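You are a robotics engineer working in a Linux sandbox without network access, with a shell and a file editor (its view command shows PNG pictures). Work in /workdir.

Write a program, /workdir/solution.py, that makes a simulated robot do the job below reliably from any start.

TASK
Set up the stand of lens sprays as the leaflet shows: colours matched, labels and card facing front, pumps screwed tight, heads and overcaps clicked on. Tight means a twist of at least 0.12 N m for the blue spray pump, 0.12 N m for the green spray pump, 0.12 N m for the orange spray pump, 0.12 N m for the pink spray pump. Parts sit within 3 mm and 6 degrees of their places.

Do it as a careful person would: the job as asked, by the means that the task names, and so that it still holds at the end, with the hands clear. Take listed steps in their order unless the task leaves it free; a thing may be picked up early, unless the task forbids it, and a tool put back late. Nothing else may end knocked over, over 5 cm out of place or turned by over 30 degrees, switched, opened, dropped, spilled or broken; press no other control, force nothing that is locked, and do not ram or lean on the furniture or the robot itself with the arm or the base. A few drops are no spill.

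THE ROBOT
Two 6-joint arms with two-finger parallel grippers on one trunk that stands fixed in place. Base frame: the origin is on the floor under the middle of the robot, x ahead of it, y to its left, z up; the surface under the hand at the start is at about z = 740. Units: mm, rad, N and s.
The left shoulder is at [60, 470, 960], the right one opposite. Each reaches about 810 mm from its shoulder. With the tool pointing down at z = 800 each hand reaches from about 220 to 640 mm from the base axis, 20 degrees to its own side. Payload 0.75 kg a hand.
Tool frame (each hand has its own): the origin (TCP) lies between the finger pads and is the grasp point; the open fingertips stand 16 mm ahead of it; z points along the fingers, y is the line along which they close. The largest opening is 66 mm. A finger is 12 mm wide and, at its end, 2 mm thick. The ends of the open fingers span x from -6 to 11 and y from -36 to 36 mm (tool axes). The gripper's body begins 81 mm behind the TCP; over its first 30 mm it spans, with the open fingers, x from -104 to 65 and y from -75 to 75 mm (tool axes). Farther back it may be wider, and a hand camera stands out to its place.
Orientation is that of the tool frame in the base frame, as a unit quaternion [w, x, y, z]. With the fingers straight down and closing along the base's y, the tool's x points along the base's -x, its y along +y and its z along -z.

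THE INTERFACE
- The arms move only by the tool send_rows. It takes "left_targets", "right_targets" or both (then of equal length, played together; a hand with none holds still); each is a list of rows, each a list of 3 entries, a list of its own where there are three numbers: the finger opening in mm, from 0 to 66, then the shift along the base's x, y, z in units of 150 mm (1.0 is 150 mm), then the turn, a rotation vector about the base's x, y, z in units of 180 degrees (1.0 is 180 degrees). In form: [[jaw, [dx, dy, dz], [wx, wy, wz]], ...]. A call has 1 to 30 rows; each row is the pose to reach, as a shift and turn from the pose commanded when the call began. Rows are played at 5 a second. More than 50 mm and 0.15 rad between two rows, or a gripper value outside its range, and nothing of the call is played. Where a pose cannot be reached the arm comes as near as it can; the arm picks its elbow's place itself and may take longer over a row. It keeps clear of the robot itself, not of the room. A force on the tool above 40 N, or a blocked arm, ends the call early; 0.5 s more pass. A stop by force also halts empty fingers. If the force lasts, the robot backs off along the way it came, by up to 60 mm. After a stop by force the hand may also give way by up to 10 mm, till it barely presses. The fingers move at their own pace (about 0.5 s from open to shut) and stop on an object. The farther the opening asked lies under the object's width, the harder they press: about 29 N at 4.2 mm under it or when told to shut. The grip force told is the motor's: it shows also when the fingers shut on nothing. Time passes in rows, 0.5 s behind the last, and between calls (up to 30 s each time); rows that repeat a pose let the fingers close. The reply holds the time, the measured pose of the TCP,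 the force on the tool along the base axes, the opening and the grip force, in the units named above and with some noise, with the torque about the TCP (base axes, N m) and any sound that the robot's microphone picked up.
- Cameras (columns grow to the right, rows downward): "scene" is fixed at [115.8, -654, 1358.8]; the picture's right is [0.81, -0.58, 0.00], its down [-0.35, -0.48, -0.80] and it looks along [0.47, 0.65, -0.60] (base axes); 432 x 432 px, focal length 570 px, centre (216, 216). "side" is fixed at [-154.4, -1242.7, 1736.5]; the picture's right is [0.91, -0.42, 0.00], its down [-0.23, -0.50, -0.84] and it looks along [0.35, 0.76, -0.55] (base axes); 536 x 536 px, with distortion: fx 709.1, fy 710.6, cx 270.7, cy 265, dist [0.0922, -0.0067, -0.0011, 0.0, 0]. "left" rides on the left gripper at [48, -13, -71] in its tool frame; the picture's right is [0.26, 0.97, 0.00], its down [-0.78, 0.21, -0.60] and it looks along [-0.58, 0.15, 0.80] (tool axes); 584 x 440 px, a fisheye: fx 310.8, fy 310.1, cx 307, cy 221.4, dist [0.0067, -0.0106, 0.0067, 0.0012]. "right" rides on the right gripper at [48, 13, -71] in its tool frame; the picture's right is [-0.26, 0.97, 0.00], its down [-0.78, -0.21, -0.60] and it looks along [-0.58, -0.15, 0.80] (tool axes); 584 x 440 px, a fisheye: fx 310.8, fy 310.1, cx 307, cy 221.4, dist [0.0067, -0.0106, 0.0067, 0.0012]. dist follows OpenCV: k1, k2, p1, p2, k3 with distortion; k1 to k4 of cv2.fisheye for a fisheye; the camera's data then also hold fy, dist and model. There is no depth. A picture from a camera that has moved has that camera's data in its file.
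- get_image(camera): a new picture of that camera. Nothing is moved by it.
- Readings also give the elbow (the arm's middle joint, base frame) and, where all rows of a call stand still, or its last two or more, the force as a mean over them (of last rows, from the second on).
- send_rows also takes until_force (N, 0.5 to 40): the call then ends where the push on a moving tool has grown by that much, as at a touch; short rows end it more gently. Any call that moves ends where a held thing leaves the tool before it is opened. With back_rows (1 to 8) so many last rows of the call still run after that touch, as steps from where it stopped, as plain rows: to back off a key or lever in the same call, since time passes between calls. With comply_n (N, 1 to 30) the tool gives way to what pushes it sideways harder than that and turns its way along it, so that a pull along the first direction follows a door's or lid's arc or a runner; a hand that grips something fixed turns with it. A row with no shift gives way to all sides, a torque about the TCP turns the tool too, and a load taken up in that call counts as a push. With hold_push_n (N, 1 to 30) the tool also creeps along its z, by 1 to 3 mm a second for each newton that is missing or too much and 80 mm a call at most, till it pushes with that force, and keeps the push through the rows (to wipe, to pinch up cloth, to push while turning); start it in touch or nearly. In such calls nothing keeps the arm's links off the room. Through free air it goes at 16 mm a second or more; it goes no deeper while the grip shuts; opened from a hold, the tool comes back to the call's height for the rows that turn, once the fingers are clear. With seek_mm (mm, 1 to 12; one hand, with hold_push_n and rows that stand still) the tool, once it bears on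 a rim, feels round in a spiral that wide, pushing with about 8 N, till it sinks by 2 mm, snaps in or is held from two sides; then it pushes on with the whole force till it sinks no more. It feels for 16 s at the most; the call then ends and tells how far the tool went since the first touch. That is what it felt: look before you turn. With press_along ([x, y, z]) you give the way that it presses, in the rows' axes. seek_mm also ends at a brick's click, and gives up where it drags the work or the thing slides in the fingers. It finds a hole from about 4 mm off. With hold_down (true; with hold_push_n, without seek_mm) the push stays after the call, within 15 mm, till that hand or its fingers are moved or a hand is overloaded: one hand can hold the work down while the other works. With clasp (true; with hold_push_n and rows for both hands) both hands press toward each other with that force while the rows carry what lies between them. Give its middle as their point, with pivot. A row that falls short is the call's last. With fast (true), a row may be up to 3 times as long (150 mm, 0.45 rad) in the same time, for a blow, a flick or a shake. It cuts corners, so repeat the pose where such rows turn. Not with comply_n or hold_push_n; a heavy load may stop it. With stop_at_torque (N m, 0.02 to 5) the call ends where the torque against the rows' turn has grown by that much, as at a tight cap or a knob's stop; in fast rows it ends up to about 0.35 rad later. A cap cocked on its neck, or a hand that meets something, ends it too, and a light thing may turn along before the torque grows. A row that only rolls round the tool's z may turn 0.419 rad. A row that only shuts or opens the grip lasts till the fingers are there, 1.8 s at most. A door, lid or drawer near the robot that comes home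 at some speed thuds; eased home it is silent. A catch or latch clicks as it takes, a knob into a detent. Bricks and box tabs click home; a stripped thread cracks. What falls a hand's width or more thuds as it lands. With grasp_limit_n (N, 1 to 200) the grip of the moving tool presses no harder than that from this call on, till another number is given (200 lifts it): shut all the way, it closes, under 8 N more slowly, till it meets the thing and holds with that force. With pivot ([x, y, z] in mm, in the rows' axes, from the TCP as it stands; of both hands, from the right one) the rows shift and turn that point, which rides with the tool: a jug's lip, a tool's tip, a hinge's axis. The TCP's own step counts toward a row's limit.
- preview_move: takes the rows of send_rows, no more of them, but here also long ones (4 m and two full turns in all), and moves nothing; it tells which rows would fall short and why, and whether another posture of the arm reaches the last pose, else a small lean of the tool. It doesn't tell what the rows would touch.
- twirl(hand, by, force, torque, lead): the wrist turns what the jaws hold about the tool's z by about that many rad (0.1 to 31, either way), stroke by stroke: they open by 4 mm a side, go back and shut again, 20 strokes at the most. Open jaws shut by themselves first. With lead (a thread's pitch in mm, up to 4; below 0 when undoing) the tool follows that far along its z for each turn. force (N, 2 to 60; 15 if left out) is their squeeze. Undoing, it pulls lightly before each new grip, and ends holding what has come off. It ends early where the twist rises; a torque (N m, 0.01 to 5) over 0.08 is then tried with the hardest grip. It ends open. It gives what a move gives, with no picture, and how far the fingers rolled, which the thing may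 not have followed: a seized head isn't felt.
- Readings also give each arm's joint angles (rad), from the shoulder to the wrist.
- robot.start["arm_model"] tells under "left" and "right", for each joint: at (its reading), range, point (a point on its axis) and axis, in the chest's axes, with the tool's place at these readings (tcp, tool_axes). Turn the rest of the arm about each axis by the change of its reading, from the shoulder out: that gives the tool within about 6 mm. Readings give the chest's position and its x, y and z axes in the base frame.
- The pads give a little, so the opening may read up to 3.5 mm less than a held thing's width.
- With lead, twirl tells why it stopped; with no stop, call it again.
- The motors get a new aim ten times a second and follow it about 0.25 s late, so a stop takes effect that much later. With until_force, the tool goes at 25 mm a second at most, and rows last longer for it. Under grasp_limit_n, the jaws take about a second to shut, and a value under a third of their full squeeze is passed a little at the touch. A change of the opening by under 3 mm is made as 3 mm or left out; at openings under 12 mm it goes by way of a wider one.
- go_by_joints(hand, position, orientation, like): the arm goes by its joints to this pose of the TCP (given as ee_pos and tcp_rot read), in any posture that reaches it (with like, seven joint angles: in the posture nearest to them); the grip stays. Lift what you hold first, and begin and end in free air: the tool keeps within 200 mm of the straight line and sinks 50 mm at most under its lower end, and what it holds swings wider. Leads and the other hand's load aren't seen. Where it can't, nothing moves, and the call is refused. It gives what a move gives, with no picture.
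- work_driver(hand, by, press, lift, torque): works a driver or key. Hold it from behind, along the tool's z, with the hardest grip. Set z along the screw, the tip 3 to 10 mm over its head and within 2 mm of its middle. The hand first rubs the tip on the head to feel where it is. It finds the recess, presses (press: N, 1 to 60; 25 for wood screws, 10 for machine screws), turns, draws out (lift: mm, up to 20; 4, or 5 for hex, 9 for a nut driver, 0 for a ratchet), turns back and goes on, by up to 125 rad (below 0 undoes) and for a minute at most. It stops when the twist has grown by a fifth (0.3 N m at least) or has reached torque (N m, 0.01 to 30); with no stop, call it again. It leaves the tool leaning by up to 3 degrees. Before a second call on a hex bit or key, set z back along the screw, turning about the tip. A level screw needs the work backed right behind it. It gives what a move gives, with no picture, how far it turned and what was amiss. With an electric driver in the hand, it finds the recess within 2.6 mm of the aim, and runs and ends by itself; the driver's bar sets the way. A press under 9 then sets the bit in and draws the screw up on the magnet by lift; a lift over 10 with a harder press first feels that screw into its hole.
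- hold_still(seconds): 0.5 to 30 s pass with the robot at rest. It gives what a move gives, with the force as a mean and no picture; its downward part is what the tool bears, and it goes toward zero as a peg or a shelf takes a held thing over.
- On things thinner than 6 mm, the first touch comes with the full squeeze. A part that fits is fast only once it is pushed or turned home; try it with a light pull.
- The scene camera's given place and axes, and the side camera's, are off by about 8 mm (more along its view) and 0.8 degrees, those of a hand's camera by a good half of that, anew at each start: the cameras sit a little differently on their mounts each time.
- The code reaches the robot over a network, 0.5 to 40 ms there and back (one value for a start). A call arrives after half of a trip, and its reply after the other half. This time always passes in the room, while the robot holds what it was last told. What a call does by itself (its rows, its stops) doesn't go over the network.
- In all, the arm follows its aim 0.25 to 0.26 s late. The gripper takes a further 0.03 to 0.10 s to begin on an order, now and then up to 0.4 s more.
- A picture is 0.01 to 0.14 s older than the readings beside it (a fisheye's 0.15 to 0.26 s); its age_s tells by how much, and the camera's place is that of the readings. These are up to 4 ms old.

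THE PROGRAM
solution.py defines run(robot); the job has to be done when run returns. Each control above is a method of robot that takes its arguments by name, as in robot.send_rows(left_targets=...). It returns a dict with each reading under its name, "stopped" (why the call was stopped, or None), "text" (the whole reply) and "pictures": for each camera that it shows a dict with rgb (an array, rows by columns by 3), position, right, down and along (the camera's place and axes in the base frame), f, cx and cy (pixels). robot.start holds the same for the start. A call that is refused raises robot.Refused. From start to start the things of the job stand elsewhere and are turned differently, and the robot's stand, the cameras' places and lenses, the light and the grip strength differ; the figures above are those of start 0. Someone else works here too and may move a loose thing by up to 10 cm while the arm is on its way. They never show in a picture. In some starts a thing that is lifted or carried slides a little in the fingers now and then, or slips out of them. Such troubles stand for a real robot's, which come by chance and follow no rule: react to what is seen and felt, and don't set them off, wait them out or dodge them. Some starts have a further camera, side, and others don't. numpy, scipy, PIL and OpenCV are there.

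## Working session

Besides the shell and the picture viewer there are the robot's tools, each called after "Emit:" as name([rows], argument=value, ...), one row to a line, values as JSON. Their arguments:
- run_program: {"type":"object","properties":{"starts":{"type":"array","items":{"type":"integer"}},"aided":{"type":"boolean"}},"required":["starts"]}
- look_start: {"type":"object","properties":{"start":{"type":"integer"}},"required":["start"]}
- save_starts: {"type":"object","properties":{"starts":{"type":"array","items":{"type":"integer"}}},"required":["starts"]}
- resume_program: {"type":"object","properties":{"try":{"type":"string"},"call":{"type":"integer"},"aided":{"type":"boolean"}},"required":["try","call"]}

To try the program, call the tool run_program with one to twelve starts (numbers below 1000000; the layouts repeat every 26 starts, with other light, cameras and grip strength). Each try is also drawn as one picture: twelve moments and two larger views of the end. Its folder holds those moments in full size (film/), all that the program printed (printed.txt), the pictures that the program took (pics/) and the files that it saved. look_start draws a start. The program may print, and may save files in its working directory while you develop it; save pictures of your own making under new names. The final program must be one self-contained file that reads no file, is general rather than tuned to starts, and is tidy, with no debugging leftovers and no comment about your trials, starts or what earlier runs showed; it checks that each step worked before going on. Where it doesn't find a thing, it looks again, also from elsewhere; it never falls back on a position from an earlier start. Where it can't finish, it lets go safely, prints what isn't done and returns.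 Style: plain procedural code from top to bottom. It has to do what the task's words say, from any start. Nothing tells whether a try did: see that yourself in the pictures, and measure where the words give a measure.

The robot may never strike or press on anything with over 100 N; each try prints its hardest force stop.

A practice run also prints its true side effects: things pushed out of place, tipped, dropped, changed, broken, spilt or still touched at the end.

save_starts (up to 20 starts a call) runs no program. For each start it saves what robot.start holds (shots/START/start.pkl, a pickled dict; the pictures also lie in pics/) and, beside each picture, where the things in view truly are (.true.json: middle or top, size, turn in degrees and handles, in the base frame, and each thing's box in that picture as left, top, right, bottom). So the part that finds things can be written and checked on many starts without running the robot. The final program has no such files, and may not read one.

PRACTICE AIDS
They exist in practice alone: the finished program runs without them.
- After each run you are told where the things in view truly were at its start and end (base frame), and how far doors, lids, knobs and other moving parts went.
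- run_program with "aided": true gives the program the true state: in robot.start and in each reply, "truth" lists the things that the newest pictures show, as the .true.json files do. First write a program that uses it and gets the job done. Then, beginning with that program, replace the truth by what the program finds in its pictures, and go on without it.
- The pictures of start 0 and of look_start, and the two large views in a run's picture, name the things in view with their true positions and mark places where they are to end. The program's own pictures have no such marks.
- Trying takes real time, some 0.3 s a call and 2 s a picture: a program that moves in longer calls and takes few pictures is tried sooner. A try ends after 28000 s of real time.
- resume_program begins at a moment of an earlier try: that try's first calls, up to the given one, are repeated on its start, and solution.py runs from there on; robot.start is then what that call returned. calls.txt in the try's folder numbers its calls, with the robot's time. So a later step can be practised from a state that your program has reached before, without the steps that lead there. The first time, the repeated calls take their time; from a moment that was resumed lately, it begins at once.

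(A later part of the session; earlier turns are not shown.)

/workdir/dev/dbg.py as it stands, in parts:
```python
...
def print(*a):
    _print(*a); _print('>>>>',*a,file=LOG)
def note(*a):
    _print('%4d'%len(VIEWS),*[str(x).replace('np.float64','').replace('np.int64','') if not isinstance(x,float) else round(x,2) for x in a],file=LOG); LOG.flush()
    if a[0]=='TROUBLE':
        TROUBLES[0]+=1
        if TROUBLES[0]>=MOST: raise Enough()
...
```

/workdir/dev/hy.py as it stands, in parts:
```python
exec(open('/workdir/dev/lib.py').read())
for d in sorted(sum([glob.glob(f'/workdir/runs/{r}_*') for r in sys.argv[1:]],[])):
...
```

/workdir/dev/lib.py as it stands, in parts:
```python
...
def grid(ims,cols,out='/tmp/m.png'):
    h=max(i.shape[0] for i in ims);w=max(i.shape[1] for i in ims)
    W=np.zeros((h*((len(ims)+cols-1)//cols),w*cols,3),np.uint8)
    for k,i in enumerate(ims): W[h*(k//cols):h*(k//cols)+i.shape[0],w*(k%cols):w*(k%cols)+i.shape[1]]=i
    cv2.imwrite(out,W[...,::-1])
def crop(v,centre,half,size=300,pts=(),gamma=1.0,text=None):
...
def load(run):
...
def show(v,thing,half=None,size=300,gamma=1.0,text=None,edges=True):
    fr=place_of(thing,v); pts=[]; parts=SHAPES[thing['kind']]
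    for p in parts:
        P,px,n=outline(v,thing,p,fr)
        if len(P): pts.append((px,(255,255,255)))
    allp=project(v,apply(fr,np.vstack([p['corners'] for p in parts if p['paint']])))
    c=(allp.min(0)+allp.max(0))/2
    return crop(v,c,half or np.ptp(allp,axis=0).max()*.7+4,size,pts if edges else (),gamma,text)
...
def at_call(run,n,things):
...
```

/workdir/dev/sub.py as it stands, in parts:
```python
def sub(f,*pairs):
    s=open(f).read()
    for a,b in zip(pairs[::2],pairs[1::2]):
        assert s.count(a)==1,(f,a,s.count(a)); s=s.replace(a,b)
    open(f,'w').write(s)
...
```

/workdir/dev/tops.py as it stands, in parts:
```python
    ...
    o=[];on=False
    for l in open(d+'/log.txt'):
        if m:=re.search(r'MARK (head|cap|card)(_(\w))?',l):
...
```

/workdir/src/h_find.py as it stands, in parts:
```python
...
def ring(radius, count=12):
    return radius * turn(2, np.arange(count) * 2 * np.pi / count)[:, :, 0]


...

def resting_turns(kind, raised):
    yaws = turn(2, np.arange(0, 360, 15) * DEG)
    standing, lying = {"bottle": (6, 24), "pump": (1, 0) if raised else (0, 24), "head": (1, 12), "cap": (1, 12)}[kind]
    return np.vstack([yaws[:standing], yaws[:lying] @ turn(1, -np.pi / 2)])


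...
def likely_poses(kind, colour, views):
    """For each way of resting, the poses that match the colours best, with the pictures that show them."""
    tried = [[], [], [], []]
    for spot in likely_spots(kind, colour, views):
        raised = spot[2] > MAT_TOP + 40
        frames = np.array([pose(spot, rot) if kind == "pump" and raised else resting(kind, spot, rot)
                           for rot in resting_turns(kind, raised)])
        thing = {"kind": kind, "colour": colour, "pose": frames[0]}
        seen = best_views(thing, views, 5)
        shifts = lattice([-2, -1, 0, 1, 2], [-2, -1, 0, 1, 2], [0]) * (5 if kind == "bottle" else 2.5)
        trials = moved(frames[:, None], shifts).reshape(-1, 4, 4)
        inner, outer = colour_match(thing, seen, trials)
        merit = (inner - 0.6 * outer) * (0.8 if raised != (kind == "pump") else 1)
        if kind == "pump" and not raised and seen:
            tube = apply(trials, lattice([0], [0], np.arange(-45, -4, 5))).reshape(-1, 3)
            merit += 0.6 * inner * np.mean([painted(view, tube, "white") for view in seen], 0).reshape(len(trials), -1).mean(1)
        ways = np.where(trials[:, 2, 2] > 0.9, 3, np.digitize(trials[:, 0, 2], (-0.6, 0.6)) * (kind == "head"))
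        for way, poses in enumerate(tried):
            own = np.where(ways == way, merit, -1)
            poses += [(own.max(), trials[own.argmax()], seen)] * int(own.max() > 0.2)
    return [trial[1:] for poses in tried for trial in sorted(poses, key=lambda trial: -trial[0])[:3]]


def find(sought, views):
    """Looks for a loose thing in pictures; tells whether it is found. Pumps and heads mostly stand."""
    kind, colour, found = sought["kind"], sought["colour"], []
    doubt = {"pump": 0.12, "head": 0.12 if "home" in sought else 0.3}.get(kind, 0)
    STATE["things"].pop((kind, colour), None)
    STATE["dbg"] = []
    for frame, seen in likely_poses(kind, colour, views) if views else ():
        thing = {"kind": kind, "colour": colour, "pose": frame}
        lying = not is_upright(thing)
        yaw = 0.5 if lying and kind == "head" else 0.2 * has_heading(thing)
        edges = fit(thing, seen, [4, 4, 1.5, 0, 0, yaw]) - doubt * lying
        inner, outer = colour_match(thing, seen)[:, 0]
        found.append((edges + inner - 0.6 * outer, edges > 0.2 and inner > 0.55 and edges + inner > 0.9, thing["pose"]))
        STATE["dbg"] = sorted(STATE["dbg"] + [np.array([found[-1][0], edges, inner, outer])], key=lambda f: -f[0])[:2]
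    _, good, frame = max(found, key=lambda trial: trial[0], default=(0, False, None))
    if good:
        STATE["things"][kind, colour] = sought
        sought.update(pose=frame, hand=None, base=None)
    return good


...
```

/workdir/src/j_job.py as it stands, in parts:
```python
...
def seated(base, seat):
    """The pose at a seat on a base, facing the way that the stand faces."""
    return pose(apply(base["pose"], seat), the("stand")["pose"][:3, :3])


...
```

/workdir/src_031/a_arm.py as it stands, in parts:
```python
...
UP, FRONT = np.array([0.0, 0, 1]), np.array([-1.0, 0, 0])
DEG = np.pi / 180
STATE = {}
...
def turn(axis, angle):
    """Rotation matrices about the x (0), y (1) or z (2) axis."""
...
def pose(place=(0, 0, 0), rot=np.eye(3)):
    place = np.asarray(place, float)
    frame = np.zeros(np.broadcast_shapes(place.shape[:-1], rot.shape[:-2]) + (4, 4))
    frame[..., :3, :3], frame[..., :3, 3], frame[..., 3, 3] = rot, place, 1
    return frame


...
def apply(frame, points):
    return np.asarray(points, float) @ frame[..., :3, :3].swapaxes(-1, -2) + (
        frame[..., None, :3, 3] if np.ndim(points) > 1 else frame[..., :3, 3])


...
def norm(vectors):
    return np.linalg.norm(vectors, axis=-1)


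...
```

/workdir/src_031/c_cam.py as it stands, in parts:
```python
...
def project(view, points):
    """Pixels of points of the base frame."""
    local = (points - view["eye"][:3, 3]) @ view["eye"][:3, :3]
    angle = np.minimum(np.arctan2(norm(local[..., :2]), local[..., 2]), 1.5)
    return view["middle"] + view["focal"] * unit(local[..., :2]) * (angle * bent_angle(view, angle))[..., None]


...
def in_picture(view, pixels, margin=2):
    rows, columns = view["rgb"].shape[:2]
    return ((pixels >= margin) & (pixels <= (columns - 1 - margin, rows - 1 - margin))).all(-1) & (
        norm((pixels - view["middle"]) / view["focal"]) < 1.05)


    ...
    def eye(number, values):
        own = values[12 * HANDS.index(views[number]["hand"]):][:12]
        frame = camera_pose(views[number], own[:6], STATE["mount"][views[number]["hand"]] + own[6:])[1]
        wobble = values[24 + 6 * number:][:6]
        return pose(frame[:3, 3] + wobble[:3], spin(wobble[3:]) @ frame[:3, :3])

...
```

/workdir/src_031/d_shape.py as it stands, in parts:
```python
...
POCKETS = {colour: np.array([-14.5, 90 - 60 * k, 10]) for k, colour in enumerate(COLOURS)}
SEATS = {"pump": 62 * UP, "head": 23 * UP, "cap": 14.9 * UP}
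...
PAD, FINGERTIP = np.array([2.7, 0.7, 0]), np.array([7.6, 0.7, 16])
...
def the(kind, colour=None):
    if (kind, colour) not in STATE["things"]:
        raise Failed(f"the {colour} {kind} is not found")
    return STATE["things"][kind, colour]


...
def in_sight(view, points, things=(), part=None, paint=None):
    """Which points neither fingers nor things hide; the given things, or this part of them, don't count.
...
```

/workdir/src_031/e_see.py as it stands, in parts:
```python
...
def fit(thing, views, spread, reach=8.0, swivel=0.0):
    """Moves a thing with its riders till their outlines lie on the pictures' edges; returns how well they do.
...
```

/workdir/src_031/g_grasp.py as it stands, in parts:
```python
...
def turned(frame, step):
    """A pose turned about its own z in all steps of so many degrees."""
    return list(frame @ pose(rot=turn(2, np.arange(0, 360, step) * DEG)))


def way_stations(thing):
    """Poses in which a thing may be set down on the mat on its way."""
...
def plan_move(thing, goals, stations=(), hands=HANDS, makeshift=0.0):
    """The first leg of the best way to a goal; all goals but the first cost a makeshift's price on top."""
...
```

View /tmp/m.png

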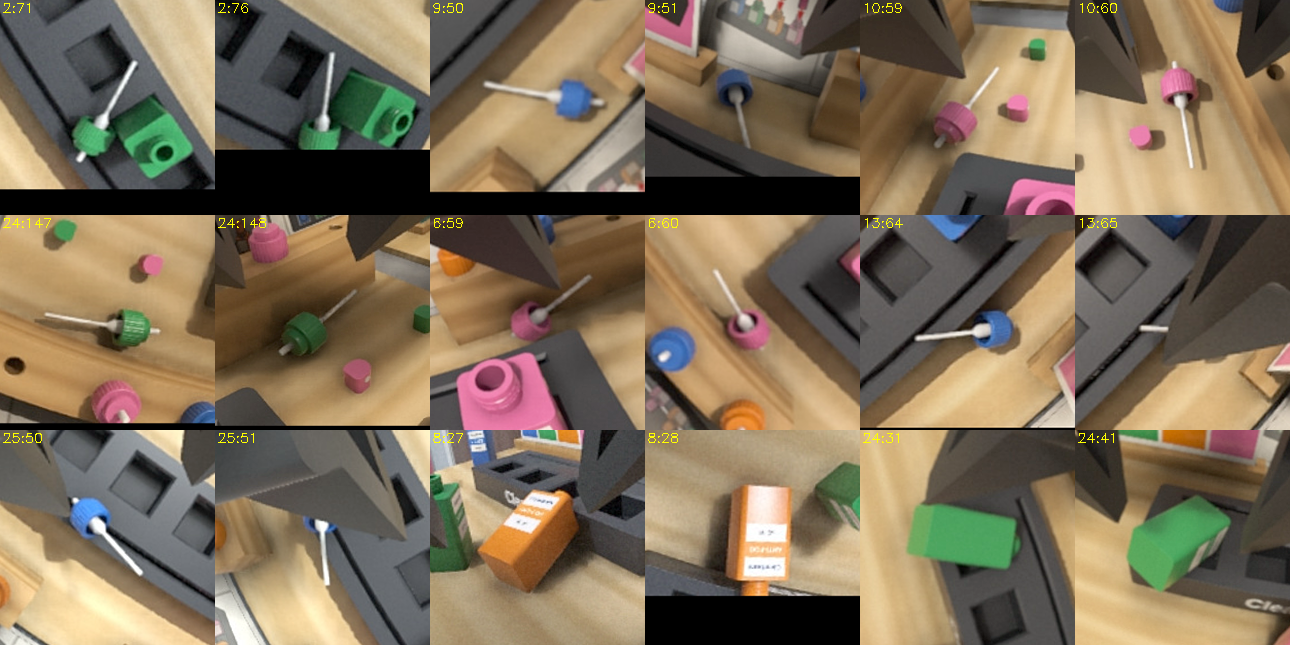

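```bash
cd /workdir/src && python3 - <<'E'
exec(open('/workdir/dev/sub.py').read())
sub('h_find.py',
'''    standing, lying = {"bottle": (6, 24), "pump": (1, 0) if raised else (0, 24), "head": (1, 12), "cap": (1, 12)}[kind]
    return np.vstack([yaws[:standing], yaws[:lying] @ turn(1, -np.pi / 2)])
''','''    counts = {"bottle": (6, 24), "pump": (1,) if raised else (0, 24, 24), "head": (1, 12), "cap": (1, 12)}[kind]
    return np.vstack([yaws[:count] @ turn(1, -tilt * DEG) for count, tilt in zip(counts, (0, 90, 126))])
''',
'''def resting_turns(kind, raised):
''','''def resting_turns(kind, raised):
    """The ways in which a thing may stand or lie; a pump may also rest on its stem and its collar's rim."""
''',
'''        ways = np.where(trials[:, 2, 2] > 0.9, 3, np.digitize(trials[:, 0, 2], (-0.6, 0.6)) * (kind == "head"))
''','''        ways = np.digitize(trials[:, 0, 2], (-0.6, 0.6)) if kind == "head" else trials[:, 2, 2] < -0.3
        ways = np.where(trials[:, 2, 2] > 0.9, 3, ways)
''',
'''        edges = fit(thing, seen, [4, 4, 1.5, 0, 0, yaw]) - doubt * lying
''','''        trials = [(fit(thing, seen, [4, 4, 1.5, 0, 0, yaw]), thing["pose"])]
        if lying and "home" in sought and trials[0][0] < 0.45:
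            trials += [(fit(thing, seen, [4, 4, 5, 0.15, 0.15, yaw], 12) - 0.1, thing["pose"]) for _ in range(2)]
        edges, thing["pose"] = max(trials, key=lambda trial: trial[0])
        edges -= doubt * lying
''',
'''tells whether it is found. Pumps and heads mostly stand."""''','''tells whether it is found. Pumps and heads mostly stand; what fell may lean."""')
sub('g_grasp.py',
'''"pump": [(9.5, 10, 25, 15, 0)],''','''"pump": [(9.5, 10, 25, 15, 0), (-22, 11, 3, 90, 12)],''',
'''ASKEW = {"bottle": (0, -7, 7, -14, 14, -21, 21, -28, 28, -35, 35, -40, 40), "card": (0, -4, 4, -7, 7, -10, -12, -14, -16, -18)}''',
'''ASKEW = {"bottle": (0, -7, 7, -14, 14, -21, 21, -28, 28, -35, 35, -40, 40), "pump": (0, -10, 10, -25, 25, -40, 40, -55, 55),
         "card": (0, -4, 4, -7, 7, -10, -12, -14, -16, -18)}''',
'''                    found.append((pose(height * UP - rot @ (PAD + (0, 0, depth)), rot), height * UP, width, cost + 4 * blind, 0))''',
'''                    jam = 300 * (kind == "pump" and height > 0)
                    found.append((pose(height * UP - rot @ (PAD + (0, 0, depth)), rot), height * UP, width, cost + 4 * blind, jam))''')
E
cd /workdir && cat > /tmp/t3.py <<'E'
exec(open('/workdir/dev/lib.py').read())
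import re,copy
ims=[]
want=sys.argv[1]
for d in sorted(glob.glob('/workdir/runs/030_*')):
  run=d.split('/')[-1]
  if len(sys.argv)>2 and run[9:] not in sys.argv[2:]: continue
  V,tr=load(run)
  for m in re.finditer(r'(\d+) DROP (\w+) (\w+)',open(d+'/log.txt').read()):
    k,c,kind=int(m[1]),m[2],m[3]
    if kind not in want: continue
    ts=[x for j in range(k+1,min(k+6,len(V))) for x in V[j]['truth'] if x['name'].startswith(c) and x['name'].endswith(kind)]
    if not ts: continue
    t=ts[0]
    for n in (1,2):
        at_call(run,V[k+n]['call'],copy.deepcopy(V[k+1]['things']))
        th=dict(kind=kind,colour=c,pose=np.eye(4),home=np.eye(4)); t0=time.time()
        ok=find(th,V[k+1:k+1+n]); cz={'bottle':37,'pump':-10,'head':7,'cap':13.5}[kind]
        print(run[9:],kind,n,ok,(apply(th['pose'],cz*UP)-t['centre']).round(),'tilt %.0f/%.0f'%(np.arccos(th['pose'][2,2])/DEG,t['tilt']),*STATE['dbg'],'%.0fs'%(time.time()-t0))
    if ok:
        t0=time.time()
        goals=[seated(the('stand'),POCKETS[c])] if kind=='bottle' else turned(seated(the('bottle' if kind=='pump' else 'pump',c),SEATS[kind]),15)
        p=plan_move(th,goals,way_stations(th)); print('    PLAN',p and str(STATE['dbg']).replace('np.float64',''),'%.0fs'%(time.time()-t0))
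E
python3 /tmp/t3.py pump
```

```text
10 pump 1 True [-0. -3.  1.] tilt 90/90 [0.87 0.31 0.79 0.39] [0.52 0.05 0.73 0.43] 0s
10 pump 2 True [-1. -2.  1.] tilt 90/90 [0.89 0.28 0.84 0.38] [ 0.43 -0.01  0.68  0.4 ] 1s
    PLAN None 0s
13 pump 1 False [-529. -102. -784.] tilt 0/126 [0.74 0.14 0.8  0.34] [0.56 0.13 0.63 0.33] 0s
13 pump 2 False [-529. -102. -784.] tilt 0/126 [0.74 0.14 0.8  0.34] [0.41 0.09 0.57 0.41] 0s
17 pump 1 False [-472.  141. -771.] tilt 0/90 [ 0.1  -0.08  0.25  0.12] 0s
17 pump 2 True [6. 3. 1.] tilt 90/90 [0.88 0.27 0.83 0.36] [0.29 0.06 0.46 0.39] 0s
    PLAN ([('right', (9.5), [([130.0, 60.0], '', 1.8), ([90.0, 60.0], '', 0.0)]), ('left', (9.5), [([-90.0, 45.0], 'F', 3.5), ([-89.0, 45.0], '', 1.6)])], 0) 1s
2 pump 1 True [2. 2. 2.] tilt 90/90 [0.82 0.23 0.83 0.39] [0.5  0.04 0.72 0.45] 0s
2 pump 2 False [-475.  -20. -803.] tilt 0/90 [0.55 0.06 0.73 0.4 ] [ 0.25 -0.    0.54  0.47] 1s
24 pump 1 True [ 2. -2.  2.] tilt 90/90 [0.92 0.38 0.78 0.39] [0.26 0.14 0.12 0.  ] 0s
24 pump 2 True [ 2. -2.  1.] tilt 90/90 [0.85 0.32 0.79 0.43] [0.52 0.01 0.71 0.34] 0s
    PLAN None 0s
25 pump 1 False [-559.  116. -815.] tilt 0/125 [0.64 0.08 0.84 0.47] [0.61 0.13 0.83 0.57] 0s
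25 pump 2 True [ -1.  -3. -13.] tilt 90/125 [0.72 0.24 0.76 0.47] [0.5  0.03 0.7  0.37] 1s
    PLAN ([('right', (9.5), [([76.0, 45.0], 'F', 3.5), ([14.0, 45.0], '', 1.6)])], 0) 1s
4 pump 1 False [-390.  111. -771.] tilt 0/89 0s
4 pump 2 True [-6. -2.  1.] tilt 90/89 [1.   0.36 0.83 0.32] [0.31 0.01 0.29 0.  ] 0s
    PLAN ([('right', (9.5), [([140.0, 55.0], 'F', 3.4), ([89.0, 35.0], '', 3.0)])], 0) 0s
5 pump 1 True [ 8. -4.  5.] tilt 90/89 [0.93 0.26 0.84 0.29] [0.92 0.26 0.84 0.29] 0s
5 pump 2 True [ 7. -4.  5.] tilt 90/89 [0.94 0.25 0.91 0.36] [0.93 0.25 0.91 0.37] 1s
    PLAN ([('right', (9.5), [([17.0, 90.0], '', 7.7), ([44.0, 90.0], '', 3.2)]), ('right', (9.5), [([-60.0, 45.0], 'F', 3.5), ([-1.0, 45.0], '', 1.6)])], 0) 1s
6 pump 1 False [-650.  154. -784.] tilt 0/126 [0.67 0.15 0.81 0.5 ] [0.47 0.12 0.66 0.53] 0s
6 pump 2 False [-650.  154. -784.] tilt 0/126 [0.6  0.07 0.76 0.39] [0.55 0.1  0.73 0.46] 1s
9 pump 1 True [-4. 10.  1.] tilt 90/90 [0.94 0.35 0.79 0.35] [0.55 0.21 0.56 0.37] 0s
9 pump 2 True [-4. 10.  1.] tilt 90/90 [0.82 0.28 0.75 0.35] [0.6  0.13 0.67 0.34] 0s
    PLAN None 0s  File "<stdin>", line 31
    found.append((pose(height * UP - rot @ (PAD + (0, 0, depth)), rot), height * UP, width, cost + 4 * blind, jam))''')
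                                                                                                                   ^
SyntaxError: unterminated triple-quoted string literal (detected at line 31)
```

```bash
cd /workdir; python3 /tmp/t3.py bottle > /tmp/base_bottle.txt; cd src && python3 - <<'E'
exec(open('/workdir/dev/sub.py').read())
sub('h_find.py',
'''    standing, lying = {"bottle": (6, 24), "pump": (1, 0) if raised else (0, 24), "head": (1, 12), "cap": (1, 12)}[kind]
    return np.vstack([yaws[:standing], yaws[:lying] @ turn(1, -np.pi / 2)])
''','''    counts = {"bottle": (6, 24), "pump": (1,) if raised else (0, 24, 24), "head": (1, 12), "cap": (1, 12)}[kind]
    return np.vstack([yaws[:count] @ turn(1, -tilt * DEG) for count, tilt in zip(counts, (0, 90, 126))])
''',
'''def resting_turns(kind, raised):
''','''def resting_turns(kind, raised):
    """The ways in which a thing may stand or lie; a pump may also rest on its stem and its collar's rim."""
''',
'''        ways = np.where(trials[:, 2, 2] > 0.9, 3, np.digitize(trials[:, 0, 2], (-0.6, 0.6)) * (kind == "head"))
''','''        ways = np.digitize(trials[:, 0, 2], (-0.6, 0.6)) if kind == "head" else trials[:, 2, 2] < -0.3
        ways = np.where(trials[:, 2, 2] > 0.9, 3, ways)
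''',
'''        edges = fit(thing, seen, [4, 4, 1.5, 0, 0, yaw]) - doubt * lying
''','''        trials = [(fit(thing, seen, [4, 4, 1.5, 0, 0, yaw]), thing["pose"])]
        if lying and "home" in sought and trials[0][0] < 0.45:
            trials += [(fit(thing, seen, [4, 4, 5, 0.15, 0.15, yaw], 12) - 0.1, thing["pose"]) for _ in range(2)]
        edges, thing["pose"] = max(trials, key=lambda trial: trial[0])
        edges -= doubt * lying
''',
'Pumps and heads mostly stand.','Pumps and heads mostly stand; what fell may lean.')
sub('g_grasp.py',
'''"pump": [(9.5, 10, 25, 15, 0)],''','''"pump": [(9.5, 10, 25, 15, 0), (-22, 11, 3, 90, 12)],''',
'''ASKEW = {"bottle": (0, -7, 7, -14, 14, -21, 21, -28, 28, -35, 35, -40, 40), "card": (0, -4, 4, -7, 7, -10, -12, -14, -16, -18)}''',
'''ASKEW = {"bottle": (0, -7, 7, -14, 14, -21, 21, -28, 28, -35, 35, -40, 40), "pump": (0, -10, 10, -25, 25, -40, 40, -55, 55),
         "card": (0, -4, 4, -7, 7, -10, -12, -14, -16, -18)}''',
'''                    found.append((pose(height * UP - rot @ (PAD + (0, 0, depth)), rot), height * UP, width, cost + 4 * blind, 0))''',
'''                    jam = 300 * (kind == "pump" and height > 0)
                    found.append((pose(height * UP - rot @ (PAD + (0, 0, depth)), rot), height * UP, width, cost + 4 * blind, jam))''')
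E
cd /workdir; python3 /tmp/t3.py pump; python3 /tmp/t3.py bottle > /tmp/new_bottle.txt;  grep -v PLAN /tmp/base_bottle.txt | cut -c1-75 > /tmp/x1;  grep -v PLAN /tmp/new_bottle.txt | cut -c11-75 > /tmp/x2; paste /tmp/x1 /tmp/x2
```

```text
10 pump 1 True [-0. -3.  1.] tilt 90/90 [0.87 0.31 0.79 0.39] [0.75 0.19 0.79 0.39] 1s
10 pump 2 True [-1. -2.  1.] tilt 90/90 [0.89 0.28 0.84 0.38] [0.78 0.18 0.84 0.38] 2s
    PLAN ([('right', (-22.0), [([78.0, 70.0], '', 6.4), ([150.0, 70.0], '', 6.6)]), ('right', (9.5), [([-30.0, 45.0], 'F', 3.5), ([-0.0, 45.0], '', 1.6)])], 0) 2s
13 pump 1 False [-529. -102. -784.] tilt 0/126 [0.74 0.14 0.8  0.34] [0.72 0.28 0.7  0.43] 1s
13 pump 2 False [-529. -102. -784.] tilt 0/126 [0.74 0.14 0.8  0.34] [0.72 0.28 0.7  0.43] 2s
17 pump 1 False [-472.  141. -771.] tilt 0/90 [ 0.1  -0.08  0.25  0.12] [ 0.09 -0.02  0.2   0.14] 0s
17 pump 2 True [6. 3. 1.] tilt 90/90 [0.88 0.27 0.83 0.36] [0.67 0.2  0.74 0.44] 1s
    PLAN ([('right', (9.5), [([130.0, 60.0], '', 1.8), ([90.0, 60.0], '', 0.0)]), ('left', (9.5), [([-90.0, 45.0], 'F', 3.5), ([-89.0, 45.0], '', 1.6)])], 0) 2s
2 pump 1 True [2. 2. 2.] tilt 90/90 [0.82 0.23 0.83 0.39] [0.79 0.18 0.83 0.37] 1s
2 pump 2 False [-475.  -20. -803.] tilt 0/90 [0.55 0.06 0.73 0.4 ] [0.39 0.04 0.62 0.46] 2s
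24 pump 1 True [ 2. -2.  2.] tilt 90/90 [0.92 0.38 0.78 0.39] [0.8  0.28 0.73 0.35] 1s
24 pump 2 True [ 2. -2.  1.] tilt 90/90 [0.85 0.32 0.79 0.43] [0.77 0.13 0.85 0.35] 2s
    PLAN ([('right', (-22.0), [([-25.0, 65.0], 'F', 85.6), ([-30.0, 65.0], 'F', 9.2)]), ('left', (9.5), [([-30.0, 45.0], 'F', 3.6), ([0.0, 45.0], '', 1.6)])], 55) 2s
25 pump 1 True [-1. -4.  1.] tilt 126/125 [0.84 0.28 0.77 0.37] [0.64 0.08 0.84 0.47] 1s
25 pump 2 True [-1. -4.  1.] tilt 126/125 [0.84 0.28 0.77 0.37] [0.72 0.24 0.76 0.47] 2s
    PLAN ([('right', (9.5), [([76.0, 69.0], '', 0.4), ([150.0, 75.0], '', 0.9)]), ('right', (9.5), [([-30.0, 45.0], 'F', 3.5), ([14.0, 45.0], '', 1.6)])], 0) 1s
4 pump 1 False [-390.  111. -771.] tilt 0/89 0s
4 pump 2 True [-6. -2.  1.] tilt 90/89 [1.   0.36 0.83 0.32] [0.88 0.27 0.83 0.36] 1s
    PLAN ([('right', (9.5), [([140.0, 55.0], 'F', 3.4), ([89.0, 35.0], '', 3.0)])], 0) 1s
5 pump 1 True [ 8. -4.  5.] tilt 90/89 [0.93 0.26 0.84 0.29] [0.92 0.26 0.84 0.29] 1s
5 pump 2 True [ 7. -4.  5.] tilt 90/89 [0.94 0.25 0.91 0.36] [0.93 0.25 0.91 0.37] 2s
    PLAN ([('right', (9.5), [([17.0, 90.0], '', 7.7), ([44.0, 90.0], '', 3.2)]), ('right', (9.5), [([-60.0, 45.0], 'F', 3.5), ([-1.0, 45.0], '', 1.6)])], 0) 2s
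6 pump 1 True [ 2. -9.  7.] tilt 126/126 [0.81 0.31 0.8  0.5 ] [0.8  0.31 0.79 0.5 ] 1s
6 pump 2 True [  1. -10.   8.] tilt 126/126 [0.75 0.25 0.79 0.49] [0.6  0.07 0.76 0.39] 2s
    PLAN ([('right', (-22.0), [([28.0, 71.0], '', 39.0), ([30.0, 35.0], '', 9.4)]), ('left', (9.5), [([-150.0, 65.0], '', 0.3), ([0.0, 65.0], '', 0.2)]), ('right', (9.5), [([0.0, 45.0], 'F', 3.7), ([89.0, 45.0], '', 1.6)])], -40) 2s
9 pump 1 True [-4. 10.  1.] tilt 90/90 [0.94 0.35 0.79 0.35] [0.71 0.23 0.74 0.43] 1s
9 pump 2 True [-4. 10.  1.] tilt 90/90 [0.82 0.28 0.75 0.35] [0.61 0.19 0.6  0.29] 1s
    PLAN ([('left', (-22.0), [([-7.0, 55.0], '', 33.0), ([90.0, 55.0], '', 6.7)]), ('left', (9.5), [([-90.0, 45.0], 'F', 3.5), ([-89.0, 45.0], '', 1.6)])], -40) 3s
10 bottle 1 True [ 0. -1.  1.] tilt 90/90 [1.06 0.42 0.87 0.38] [1.06 0.42 	1 True [ 0. -1.  1.] tilt 90/90 [1.06 0.42 0.87 0.38] [1.06 0.42 
10 bottle 2 True [ 1. -1.  1.] tilt 90/90 [1.   0.43 0.81 0.4 ] [0.64 0.1  	2 True [ 1. -1.  1.] tilt 90/90 [1.   0.43 0.81 0.4 ] [0.71 0.22 
12 bottle 1 False [-329.  175.   20.] tilt 0/90 0s	1 False [-329.  175.   20.] tilt 0/90 0s
12 bottle 2 False [-329.  175.   20.] tilt 0/90 0s	2 False [-329.  175.   20.] tilt 0/90 0s
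13 bottle 1 True [ 7. -0.  4.] tilt 90/90 [0.84 0.37 0.67 0.33] [0.74 0.22 	1 True [ 7. -0.  4.] tilt 90/90 [0.84 0.37 0.67 0.33] [0.74 0.22 
13 bottle 2 False [-365. -306. -729.] tilt 0/90 [0.64 0.18 0.74 0.46] [0.6 	2 False [-365. -306. -729.] tilt 0/90 [0.64 0.18 0.74 0.46] [0.6 
17 bottle 1 True [1. 2. 1.] tilt 90/90 [0.77 0.21 0.77 0.36] [0.77 0.21 0.7	1 True [1. 2. 1.] tilt 90/90 [0.77 0.21 0.77 0.36] [0.77 0.21 0.7
17 bottle 2 False [-534. -312. -729.] tilt 0/90 [0.68 0.17 0.8  0.47] [0.6 	2 False [-534. -312. -729.] tilt 0/90 [0.68 0.17 0.8  0.47] [0.63
2 bottle 1 False [-304.   -1. -729.] tilt 0/90 [0.67 0.13 0.83 0.5 ] [0.61 	 False [-304.   -1. -729.] tilt 0/90 [0.67 0.13 0.83 0.5 ] [0.61 
2 bottle 2 True [4. 2. 4.] tilt 90/90 [0.71 0.21 0.78 0.46] [0.66 0.17 0.76	 True [ 2.  2. -1.] tilt 88/90 [1.21 0.51 0.88 0.3 ] [0.71 0.21 0
24 bottle 1 False [-500. -117. -762.] tilt 0/105 [0.64 0.15 0.83 0.58] [0.6	1 True [-8.  5.  1.] tilt 73/105 [0.7  0.25 0.72 0.44] [0.7  0.24
24 bottle 2 True [-2.  1. -0.] tilt 90/105 [0.79 0.21 0.84 0.44] [0.72 0.18	2 True [-10.   4.   3.] tilt 75/105 [0.72 0.28 0.69 0.41] [0.72 0
25 bottle 1 True [ 1. -4.  1.] tilt 0/0 [1.05 0.5  0.81 0.43] [1.05 0.49 0.	1 True [ 1. -4.  1.] tilt 0/0 [1.05 0.5  0.81 0.43] [1.05 0.49 0.
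25 bottle 2 True [ 0. -3.  2.] tilt nan/0 [1.12 0.51 0.85 0.4 ] [1.12 0.51 	2 True [ 0. -3.  2.] tilt nan/0 [1.12 0.51 0.85 0.4 ] [1.12 0.51 
4 bottle 1 True [-9. -0.  1.] tilt 0/0 [0.94 0.32 0.86 0.39] [0.62 0.18 0.6	 True [-9. -0.  1.] tilt 0/0 [0.94 0.32 0.86 0.39] [0.63 0.16 0.6
4 bottle 2 True [-8. -2.  1.] tilt 0/0 [1.11 0.48 0.89 0.45] [1.11 0.48 0.8	 True [-8. -2.  1.] tilt 0/0 [1.11 0.48 0.89 0.45] [1.11 0.48 0.8
5 bottle 1 True [ 9. -5.  3.] tilt 0/0 [1.06 0.41 0.87 0.37] [0.76 0.25 0.7	 True [ 9. -5.  3.] tilt 0/0 [1.06 0.41 0.87 0.37] [0.77 0.22 0.8
5 bottle 2 True [ 9. -5.  3.] tilt 0/0 [1.13 0.43 0.93 0.38] [1.13 0.43 0.9	 True [ 9. -5.  3.] tilt 0/0 [1.13 0.43 0.93 0.38] [1.13 0.43 0.9
6 bottle 1 True [ 12. -13.   7.] tilt 90/90 [0.77 0.31 0.79 0.55] [0.58 0.1	 True [ 12. -13.   7.] tilt 90/90 [0.77 0.31 0.79 0.55] [0.75 0.2
6 bottle 2 False [-401. -119. -729.] tilt 0/90 [0.63 0.12 0.8  0.49] [0.61 	 False [-401. -119. -729.] tilt 0/90 [0.63 0.12 0.8  0.49] [0.61 
8 bottle 1 False [-392.   48. -740.] tilt 0/71 [0.62 0.18 0.71 0.46] [0.52 	 False [-392.   48. -740.] tilt 0/71 [0.71 0.3  0.54 0.22] [0.62 
8 bottle 2 False [-392.   48. -740.] tilt 0/71 [0.47 0.12 0.57 0.36] [0.47 	 False [-392.   48. -740.] tilt 0/71 [0.47 0.12 0.57 0.36] [0.47 
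9 bottle 1 True [-6.  7. -1.] tilt 90/90 [1.21 0.59 0.8  0.3 ] [1.21 0.59 0	 True [-6.  7. -1.] tilt 90/90 [1.21 0.59 0.8  0.3 ] [1.21 0.59 0
9 bottle 2 False [-299. -132. -729.] tilt 0/90 [0.56 0.14 0.62 0.33] [0.53 	 False [-299. -132. -729.] tilt 0/90 [0.56 0.14 0.62 0.33] [0.53 /tmp/t3.py:19: RuntimeWarning: invalid value encountered in arccos
  print(run[9:],kind,n,ok,(apply(th['pose'],cz*UP)-t['centre']).round(),'tilt %.0f/%.0f'%(np.arccos(th['pose'][2,2])/DEG,t['tilt']),*STATE['dbg'],'%.0fs'%(time.time()-t0))
/tmp/t3.py:19: RuntimeWarning: invalid value encountered in arccos
  print(run[9:],kind,n,ok,(apply(th['pose'],cz*UP)-t['centre']).round(),'tilt %.0f/%.0f'%(np.arccos(th['pose'][2,2])/DEG,t['tilt']),*STATE['dbg'],'%.0fs'%(time.time()-t0))
```

```bash
cd /workdir; cat > /tmp/t4.py <<'E'
exec(open('/workdir/dev/lib.py').read())
import re,copy
ims=[]
want=sys.argv[1]
for s in sys.argv[2:]:
  run='030_start'+s; d='/workdir/runs/'+run
  V,tr=load(run)
  for m in re.finditer(r'(\d+) DROP (\w+) (\w+)',open(d+'/log.txt').read()):
    k,c,kind=int(m[1]),m[2],m[3]
    if kind not in want: continue
    t=[x for j in range(k+1,min(k+6,len(V))) for x in V[j]['truth'] if x['name'].startswith(c) and x['name'].endswith(kind)][0]
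    for n in (1,2,3):
        at_call(run,V[k+n]['call'],copy.deepcopy(V[k+1]['things']))
        th=dict(kind=kind,colour=c,pose=np.eye(4),home=np.eye(4)); v=V[k+n]
        ok=find(th,[v]); cz={'bottle':37,'pump':-10,'head':7,'cap':13.5}[kind]
        print(run[9:],kind,k+n,v['hand'],v['eye'][:3,3].round(),ok,(apply(th['pose'],cz*UP)-t['centre']).round(),'tilt %.0f/%.0f'%(np.arccos(th['pose'][2,2]*.99999)/DEG,t['tilt']),*STATE['dbg'],the('mat')['pose'][2,3].round(1))
        p=np.array(t['centre'])
        ims.append(show(v,th,size=215,gamma=.8,text=f'{s}:{k+n}') if ok else crop(v,project(v,p),60*310/norm(p-v['eye'][:3,3]),215,gamma=.8,text=f'{s}:{k+n}'))
grid(ims,6)
E
python3 /tmp/t4.py bottle 13 17 2 6 8 9 24
```

```text
13 bottle 29 left [321. 232. 965.] True [ 7. -0.  4.] tilt 90/90 [0.84 0.37 0.67 0.33] [0.74 0.22 0.76 0.4 ] 754.8
13 bottle 30 left [294. 466. 870.] False [-365. -306. -729.] tilt 0/90 [0.66 0.18 0.71 0.38] [0.56 0.21 0.53 0.3 ] 754.8
13 bottle 31 left [ 347.  397. 1025.] True [ 7. -2.  4.] tilt 90/90 [1.03 0.55 0.6  0.2 ] [0.81 0.31 0.77 0.44] 754.8
17 bottle 27 left [466. 314. 963.] True [1. 2. 1.] tilt 90/90 [0.77 0.21 0.77 0.36] [0.77 0.21 0.78 0.37] 750.3
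17 bottle 28 left [479. 168. 891.] True [ 1.  1. -0.] tilt 90/90 [1.03 0.49 0.78 0.39] [1.03 0.49 0.78 0.39] 750.3
17 bottle 29 left [ 629.  328. 1048.] False [-534. -312. -729.] tilt 0/90 [0.5  0.29 0.39 0.29] [0.5  0.17 0.41 0.13] 750.3
2 bottle 27 left [279. -17. 953.] False [-304.   -1. -729.] tilt 0/90 [0.67 0.13 0.83 0.5 ] [0.61 0.17 0.77 0.55] 751.4
2 bottle 28 right [ 330.  -58. 1023.] True [2. 2. 1.] tilt 90/90 [1.25 0.55 0.86 0.26] [1.25 0.55 0.85 0.26] 751.4
2 bottle 29 left [243. 153. 898.] True [3. 3. 1.] tilt 90/90 [1.17 0.55 0.83 0.35] [0.66 0.21 0.73 0.45] 751.4
6 bottle 27 left [351. 178. 899.] True [ 12. -13.   7.] tilt 90/90 [0.77 0.31 0.79 0.55] [0.75 0.21 0.83 0.5 ] 756.8
6 bottle 28 left [254.  20. 877.] False [-401. -119. -729.] tilt 0/90 [0.69 0.19 0.72 0.37] [0.64 0.19 0.68 0.39] 756.8
6 bottle 29 right [ 497.  -54. 1042.] True [ 7. -6.  6.] tilt 90/90 [1.03 0.4  0.86 0.39] [0.89 0.34 0.73 0.3 ] 756.8
8 bottle 27 right [ 295. -216.  886.] False [-392.   48. -740.] tilt 0/71 [0.71 0.3  0.54 0.22] [0.62 0.18 0.71 0.46] 751.5
8 bottle 28 right [ 332. -142. 1033.] False [-392.   48. -740.] tilt 0/71 [0.4  0.16 0.28 0.07] [0.2  0.19 0.22 0.35] 751.5
8 bottle 29 left [ 372.   81. 1026.] True [-2. -1. -9.] tilt 90/71 [0.82 0.2  0.84 0.36] [0.82 0.2  0.84 0.36] 751.5
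9 bottle 27 left [292. 171. 963.] True [-6.  7. -1.] tilt 90/90 [1.21 0.59 0.8  0.3 ] [1.21 0.59 0.8  0.3 ] 750.1
9 bottle 28 left [ 95.  77. 939.] True [-5.  6. -1.] tilt 90/90 [1.05 0.47 0.8  0.38] [0.78 0.2  0.78 0.35] 750.1
9 bottle 29 left [447. 129. 897.] False [-299. -132. -729.] tilt 0/90 [0.57 0.15 0.67 0.43] [0.53 0.12 0.68 0.45] 750.1
24 bottle 30 left [392. 109. 950.] True [-8.  5.  1.] tilt 73/105 [0.7  0.25 0.72 0.44] [0.7  0.24 0.72 0.44] 751.0
24 bottle 31 left [ 433.  115. 1033.] True [ 1. -1. -0.] tilt 104/105 [1.07 0.4  0.85 0.32] [0.76 0.2  0.83 0.45] 751.0
24 bottle 32 left [533. 249. 873.] True [ 0. -2.  0.] tilt 104/105 [0.9  0.32 0.79 0.35] [0.68 0.19 0.77 0.47] 751.0
```

View /tmp/m.png

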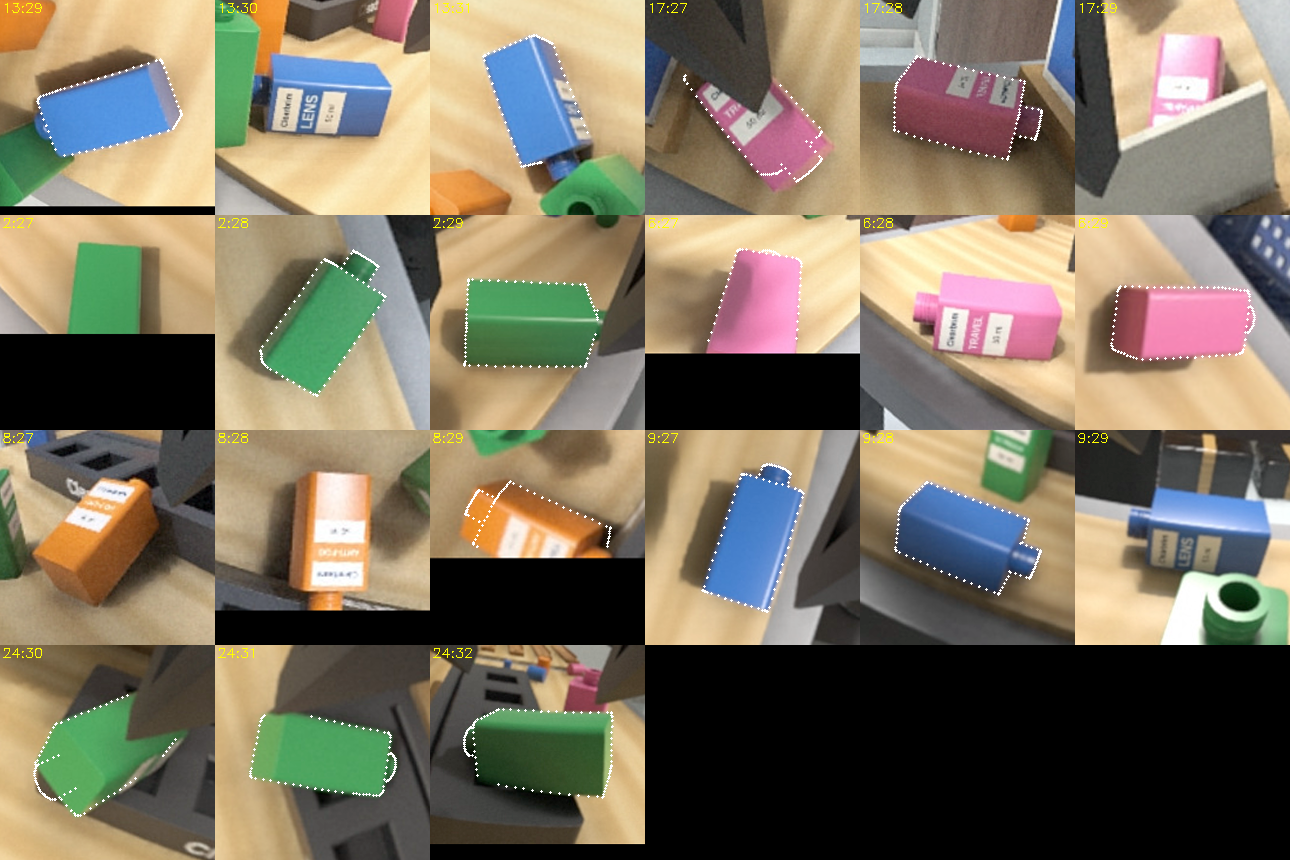

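```bash
cd /workdir; cat > dev/droptest.py <<'E'
exec(open('/workdir/dev/lib.py').read())
import re,copy
want=sys.argv[1]; tot=np.zeros((2,3),int); T0=time.time()
for d in sorted(glob.glob('/workdir/runs/030_*')):
  run=d.split('/')[-1]
  if len(sys.argv)>2 and run[9:] not in sys.argv[2:]: continue
  V,tr=load(run); log=open(d+'/log.txt').read()
  for m in re.finditer(r'(\d+) DROP (\w+) (\w+)',log):
    k,c,kind=int(m[1]),m[2],m[3]
    if kind not in want: continue
    get=lambda j:[x for x in V[j]['truth'] if x['name'].startswith(c) and x['name'].endswith(kind)]
    ts=sum([get(j) for j in range(k+1,min(k+6,len(V)))],[])
    if not ts or ts[0]['centre'][2]<700: continue
    t=ts[0]; p=np.array(t['centre']); cz={'bottle':37,'pump':-10,'head':7,'cap':13.5}[kind]
    at_call(run,V[k+1]['call'],copy.deepcopy(V[k+1]['things'])); STATE['things'].pop((kind,c),None)
    js=[j for j in range(k+1,min(k+25,len(V))) if get(j) and norm(get(j)[0]['centre']-p)<3 and in_picture(V[j],project(V[j],p+ring(20))).all() and in_sight(V[j],p+ring(12)).mean()>.8][:5]
    o=[]
    for mode in (0,1):
        th=dict(kind=kind,colour=c,pose=pose((300,0,760)),home=np.eye(4)); s=''
        for n,j in enumerate(js):
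            if not mode: th=dict(kind=kind,colour=c,pose=pose((300,0,760)),home=np.eye(4))
            ok=find(th,[V[i] for i in js[:n+1]] if mode else [V[j]])
            tilt=np.arccos(th['pose'][2,2]*.99999)/DEG; e=norm(apply(th['pose'],cz*UP)-p)
            r=0 if not ok else 1 if e<21 and (abs(tilt-t['tilt'])<9 or kind in 'headcap' and abs(180-tilt-t['tilt'])<9) else 2
            tot[mode,r]+=1; s+=' '+'.+X'[r]+('%02d/%-4.0f'%(STATE['dbg'][0][1]*100,np.arctan2(th['pose'][1,2],th['pose'][0,2])/DEG) if ok else '       ')
        o.append(s.ljust(45))
    print(run[9:].rjust(2),kind,t['tilt'],' |'.join(o),flush=True)
print(tot,time.time()-T0)
E
python3 dev/droptest.py bottle > /tmp/o1 & python3 dev/droptest.py pump > /tmp/o2; wait; cat /tmp/o1 /tmp/o2
```

```text
10 bottle 90  +42/30   +23/-150 +44/30   +40/30   +34/30   | +42/30   +43/30   +42/30   +42/30   +40/30  
13 bottle 90  +37/40   .        +54/39   X53/-140 X41/-140 | +37/40   .        +49/40   +48/40   +46/40  
17 bottle 90  +48/-28  +47/-28  +37/153  +33/152           | +48/-28  +47/-28  +44/-27  +43/-27          
 2 bottle 90  +55/-144 +54/-144 +40/36   +54/36   X50/36   | +55/-144 +54/-144 +48/-144 +48/-144 +47/-144
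24 bottle 105  X24/156  +40/-28  +32/-28  X32/161  +52/-28  | X24/156  X27/152  X25/152  +36/-28  +38/-28 
25 bottle 0  +50/-160 +53/164  +43/-9   +33/-93           | +50/-160 +50/178  +47/-174 +44/-156         
 4 bottle 0  +31/-13  +46/122  +55/136  +58/169  +56/-37  | +31/-13  +48/111  +50/115  +52/114  +52/67  
 5 bottle 0  +41/14   +48/156  +41/-158 +43/140  +45/-167 | +41/14   +43/154  +42/-179 +34/167  +30/161 
 6 bottle 90  .        +40/130  .        +29/134  +48/129  | .        +30/-51  +38/130  .        +41/129 
 8 bottle 71  .        .        .        +33/11   +41/17   | .        .        .        +30/14   .       
 9 bottle 90  +58/-89  +47/-89  .        +45/-89  .        | +58/-89  .        +47/-89  +41/-89  +43/-89 
[[ 8 40  5]
 [ 8 42  3]] 112.6434874534607
10 pump 90  +31/78   +25/78   +32/78   +36/78   +28/78   | +31/78   +28/78   +29/78   +31/78   +30/78  
13 pump 126                                               |                                             
17 pump 90  +27/130  +29/129  +28/130  +25/130  .        | +27/130  +22/129  +30/129  +29/130  +27/130 
 2 pump 90  +23/30   +27/30   +31/30   .        .        | +23/30   .        +26/30   +26/30   +25/30  
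24 pump 90  +38/100  +27/100  +33/100  +33/100  +34/101  | +38/100  +31/100  +31/100  +32/100  +32/100 
25 pump 125  +28/-104 X21/-98  .        +24/-104 +26/-103 | +28/-104 .        +25/-104 +23/-104 +23/-104
 4 pump 89  +36/-40  +29/-40  +35/-40  .        .        | +36/-40  +33/-40  +32/-40  +30/-40  +28/-40 
 5 pump 89  +24/12   +32/11   +26/11   +22/11            | +24/12   +28/12   +27/11   +26/11           
 6 pump 126  +30/68   +20/69   +29/69   +31/68   .        | +30/68   +24/68   +25/69   +26/69   +25/68  
 9 pump 90  +35/33   .        +32/32   .        .        | +35/33   +28/33   .        .        .       
[[10 33  1]
 [ 5 39  0]] 140.4743549823761
```

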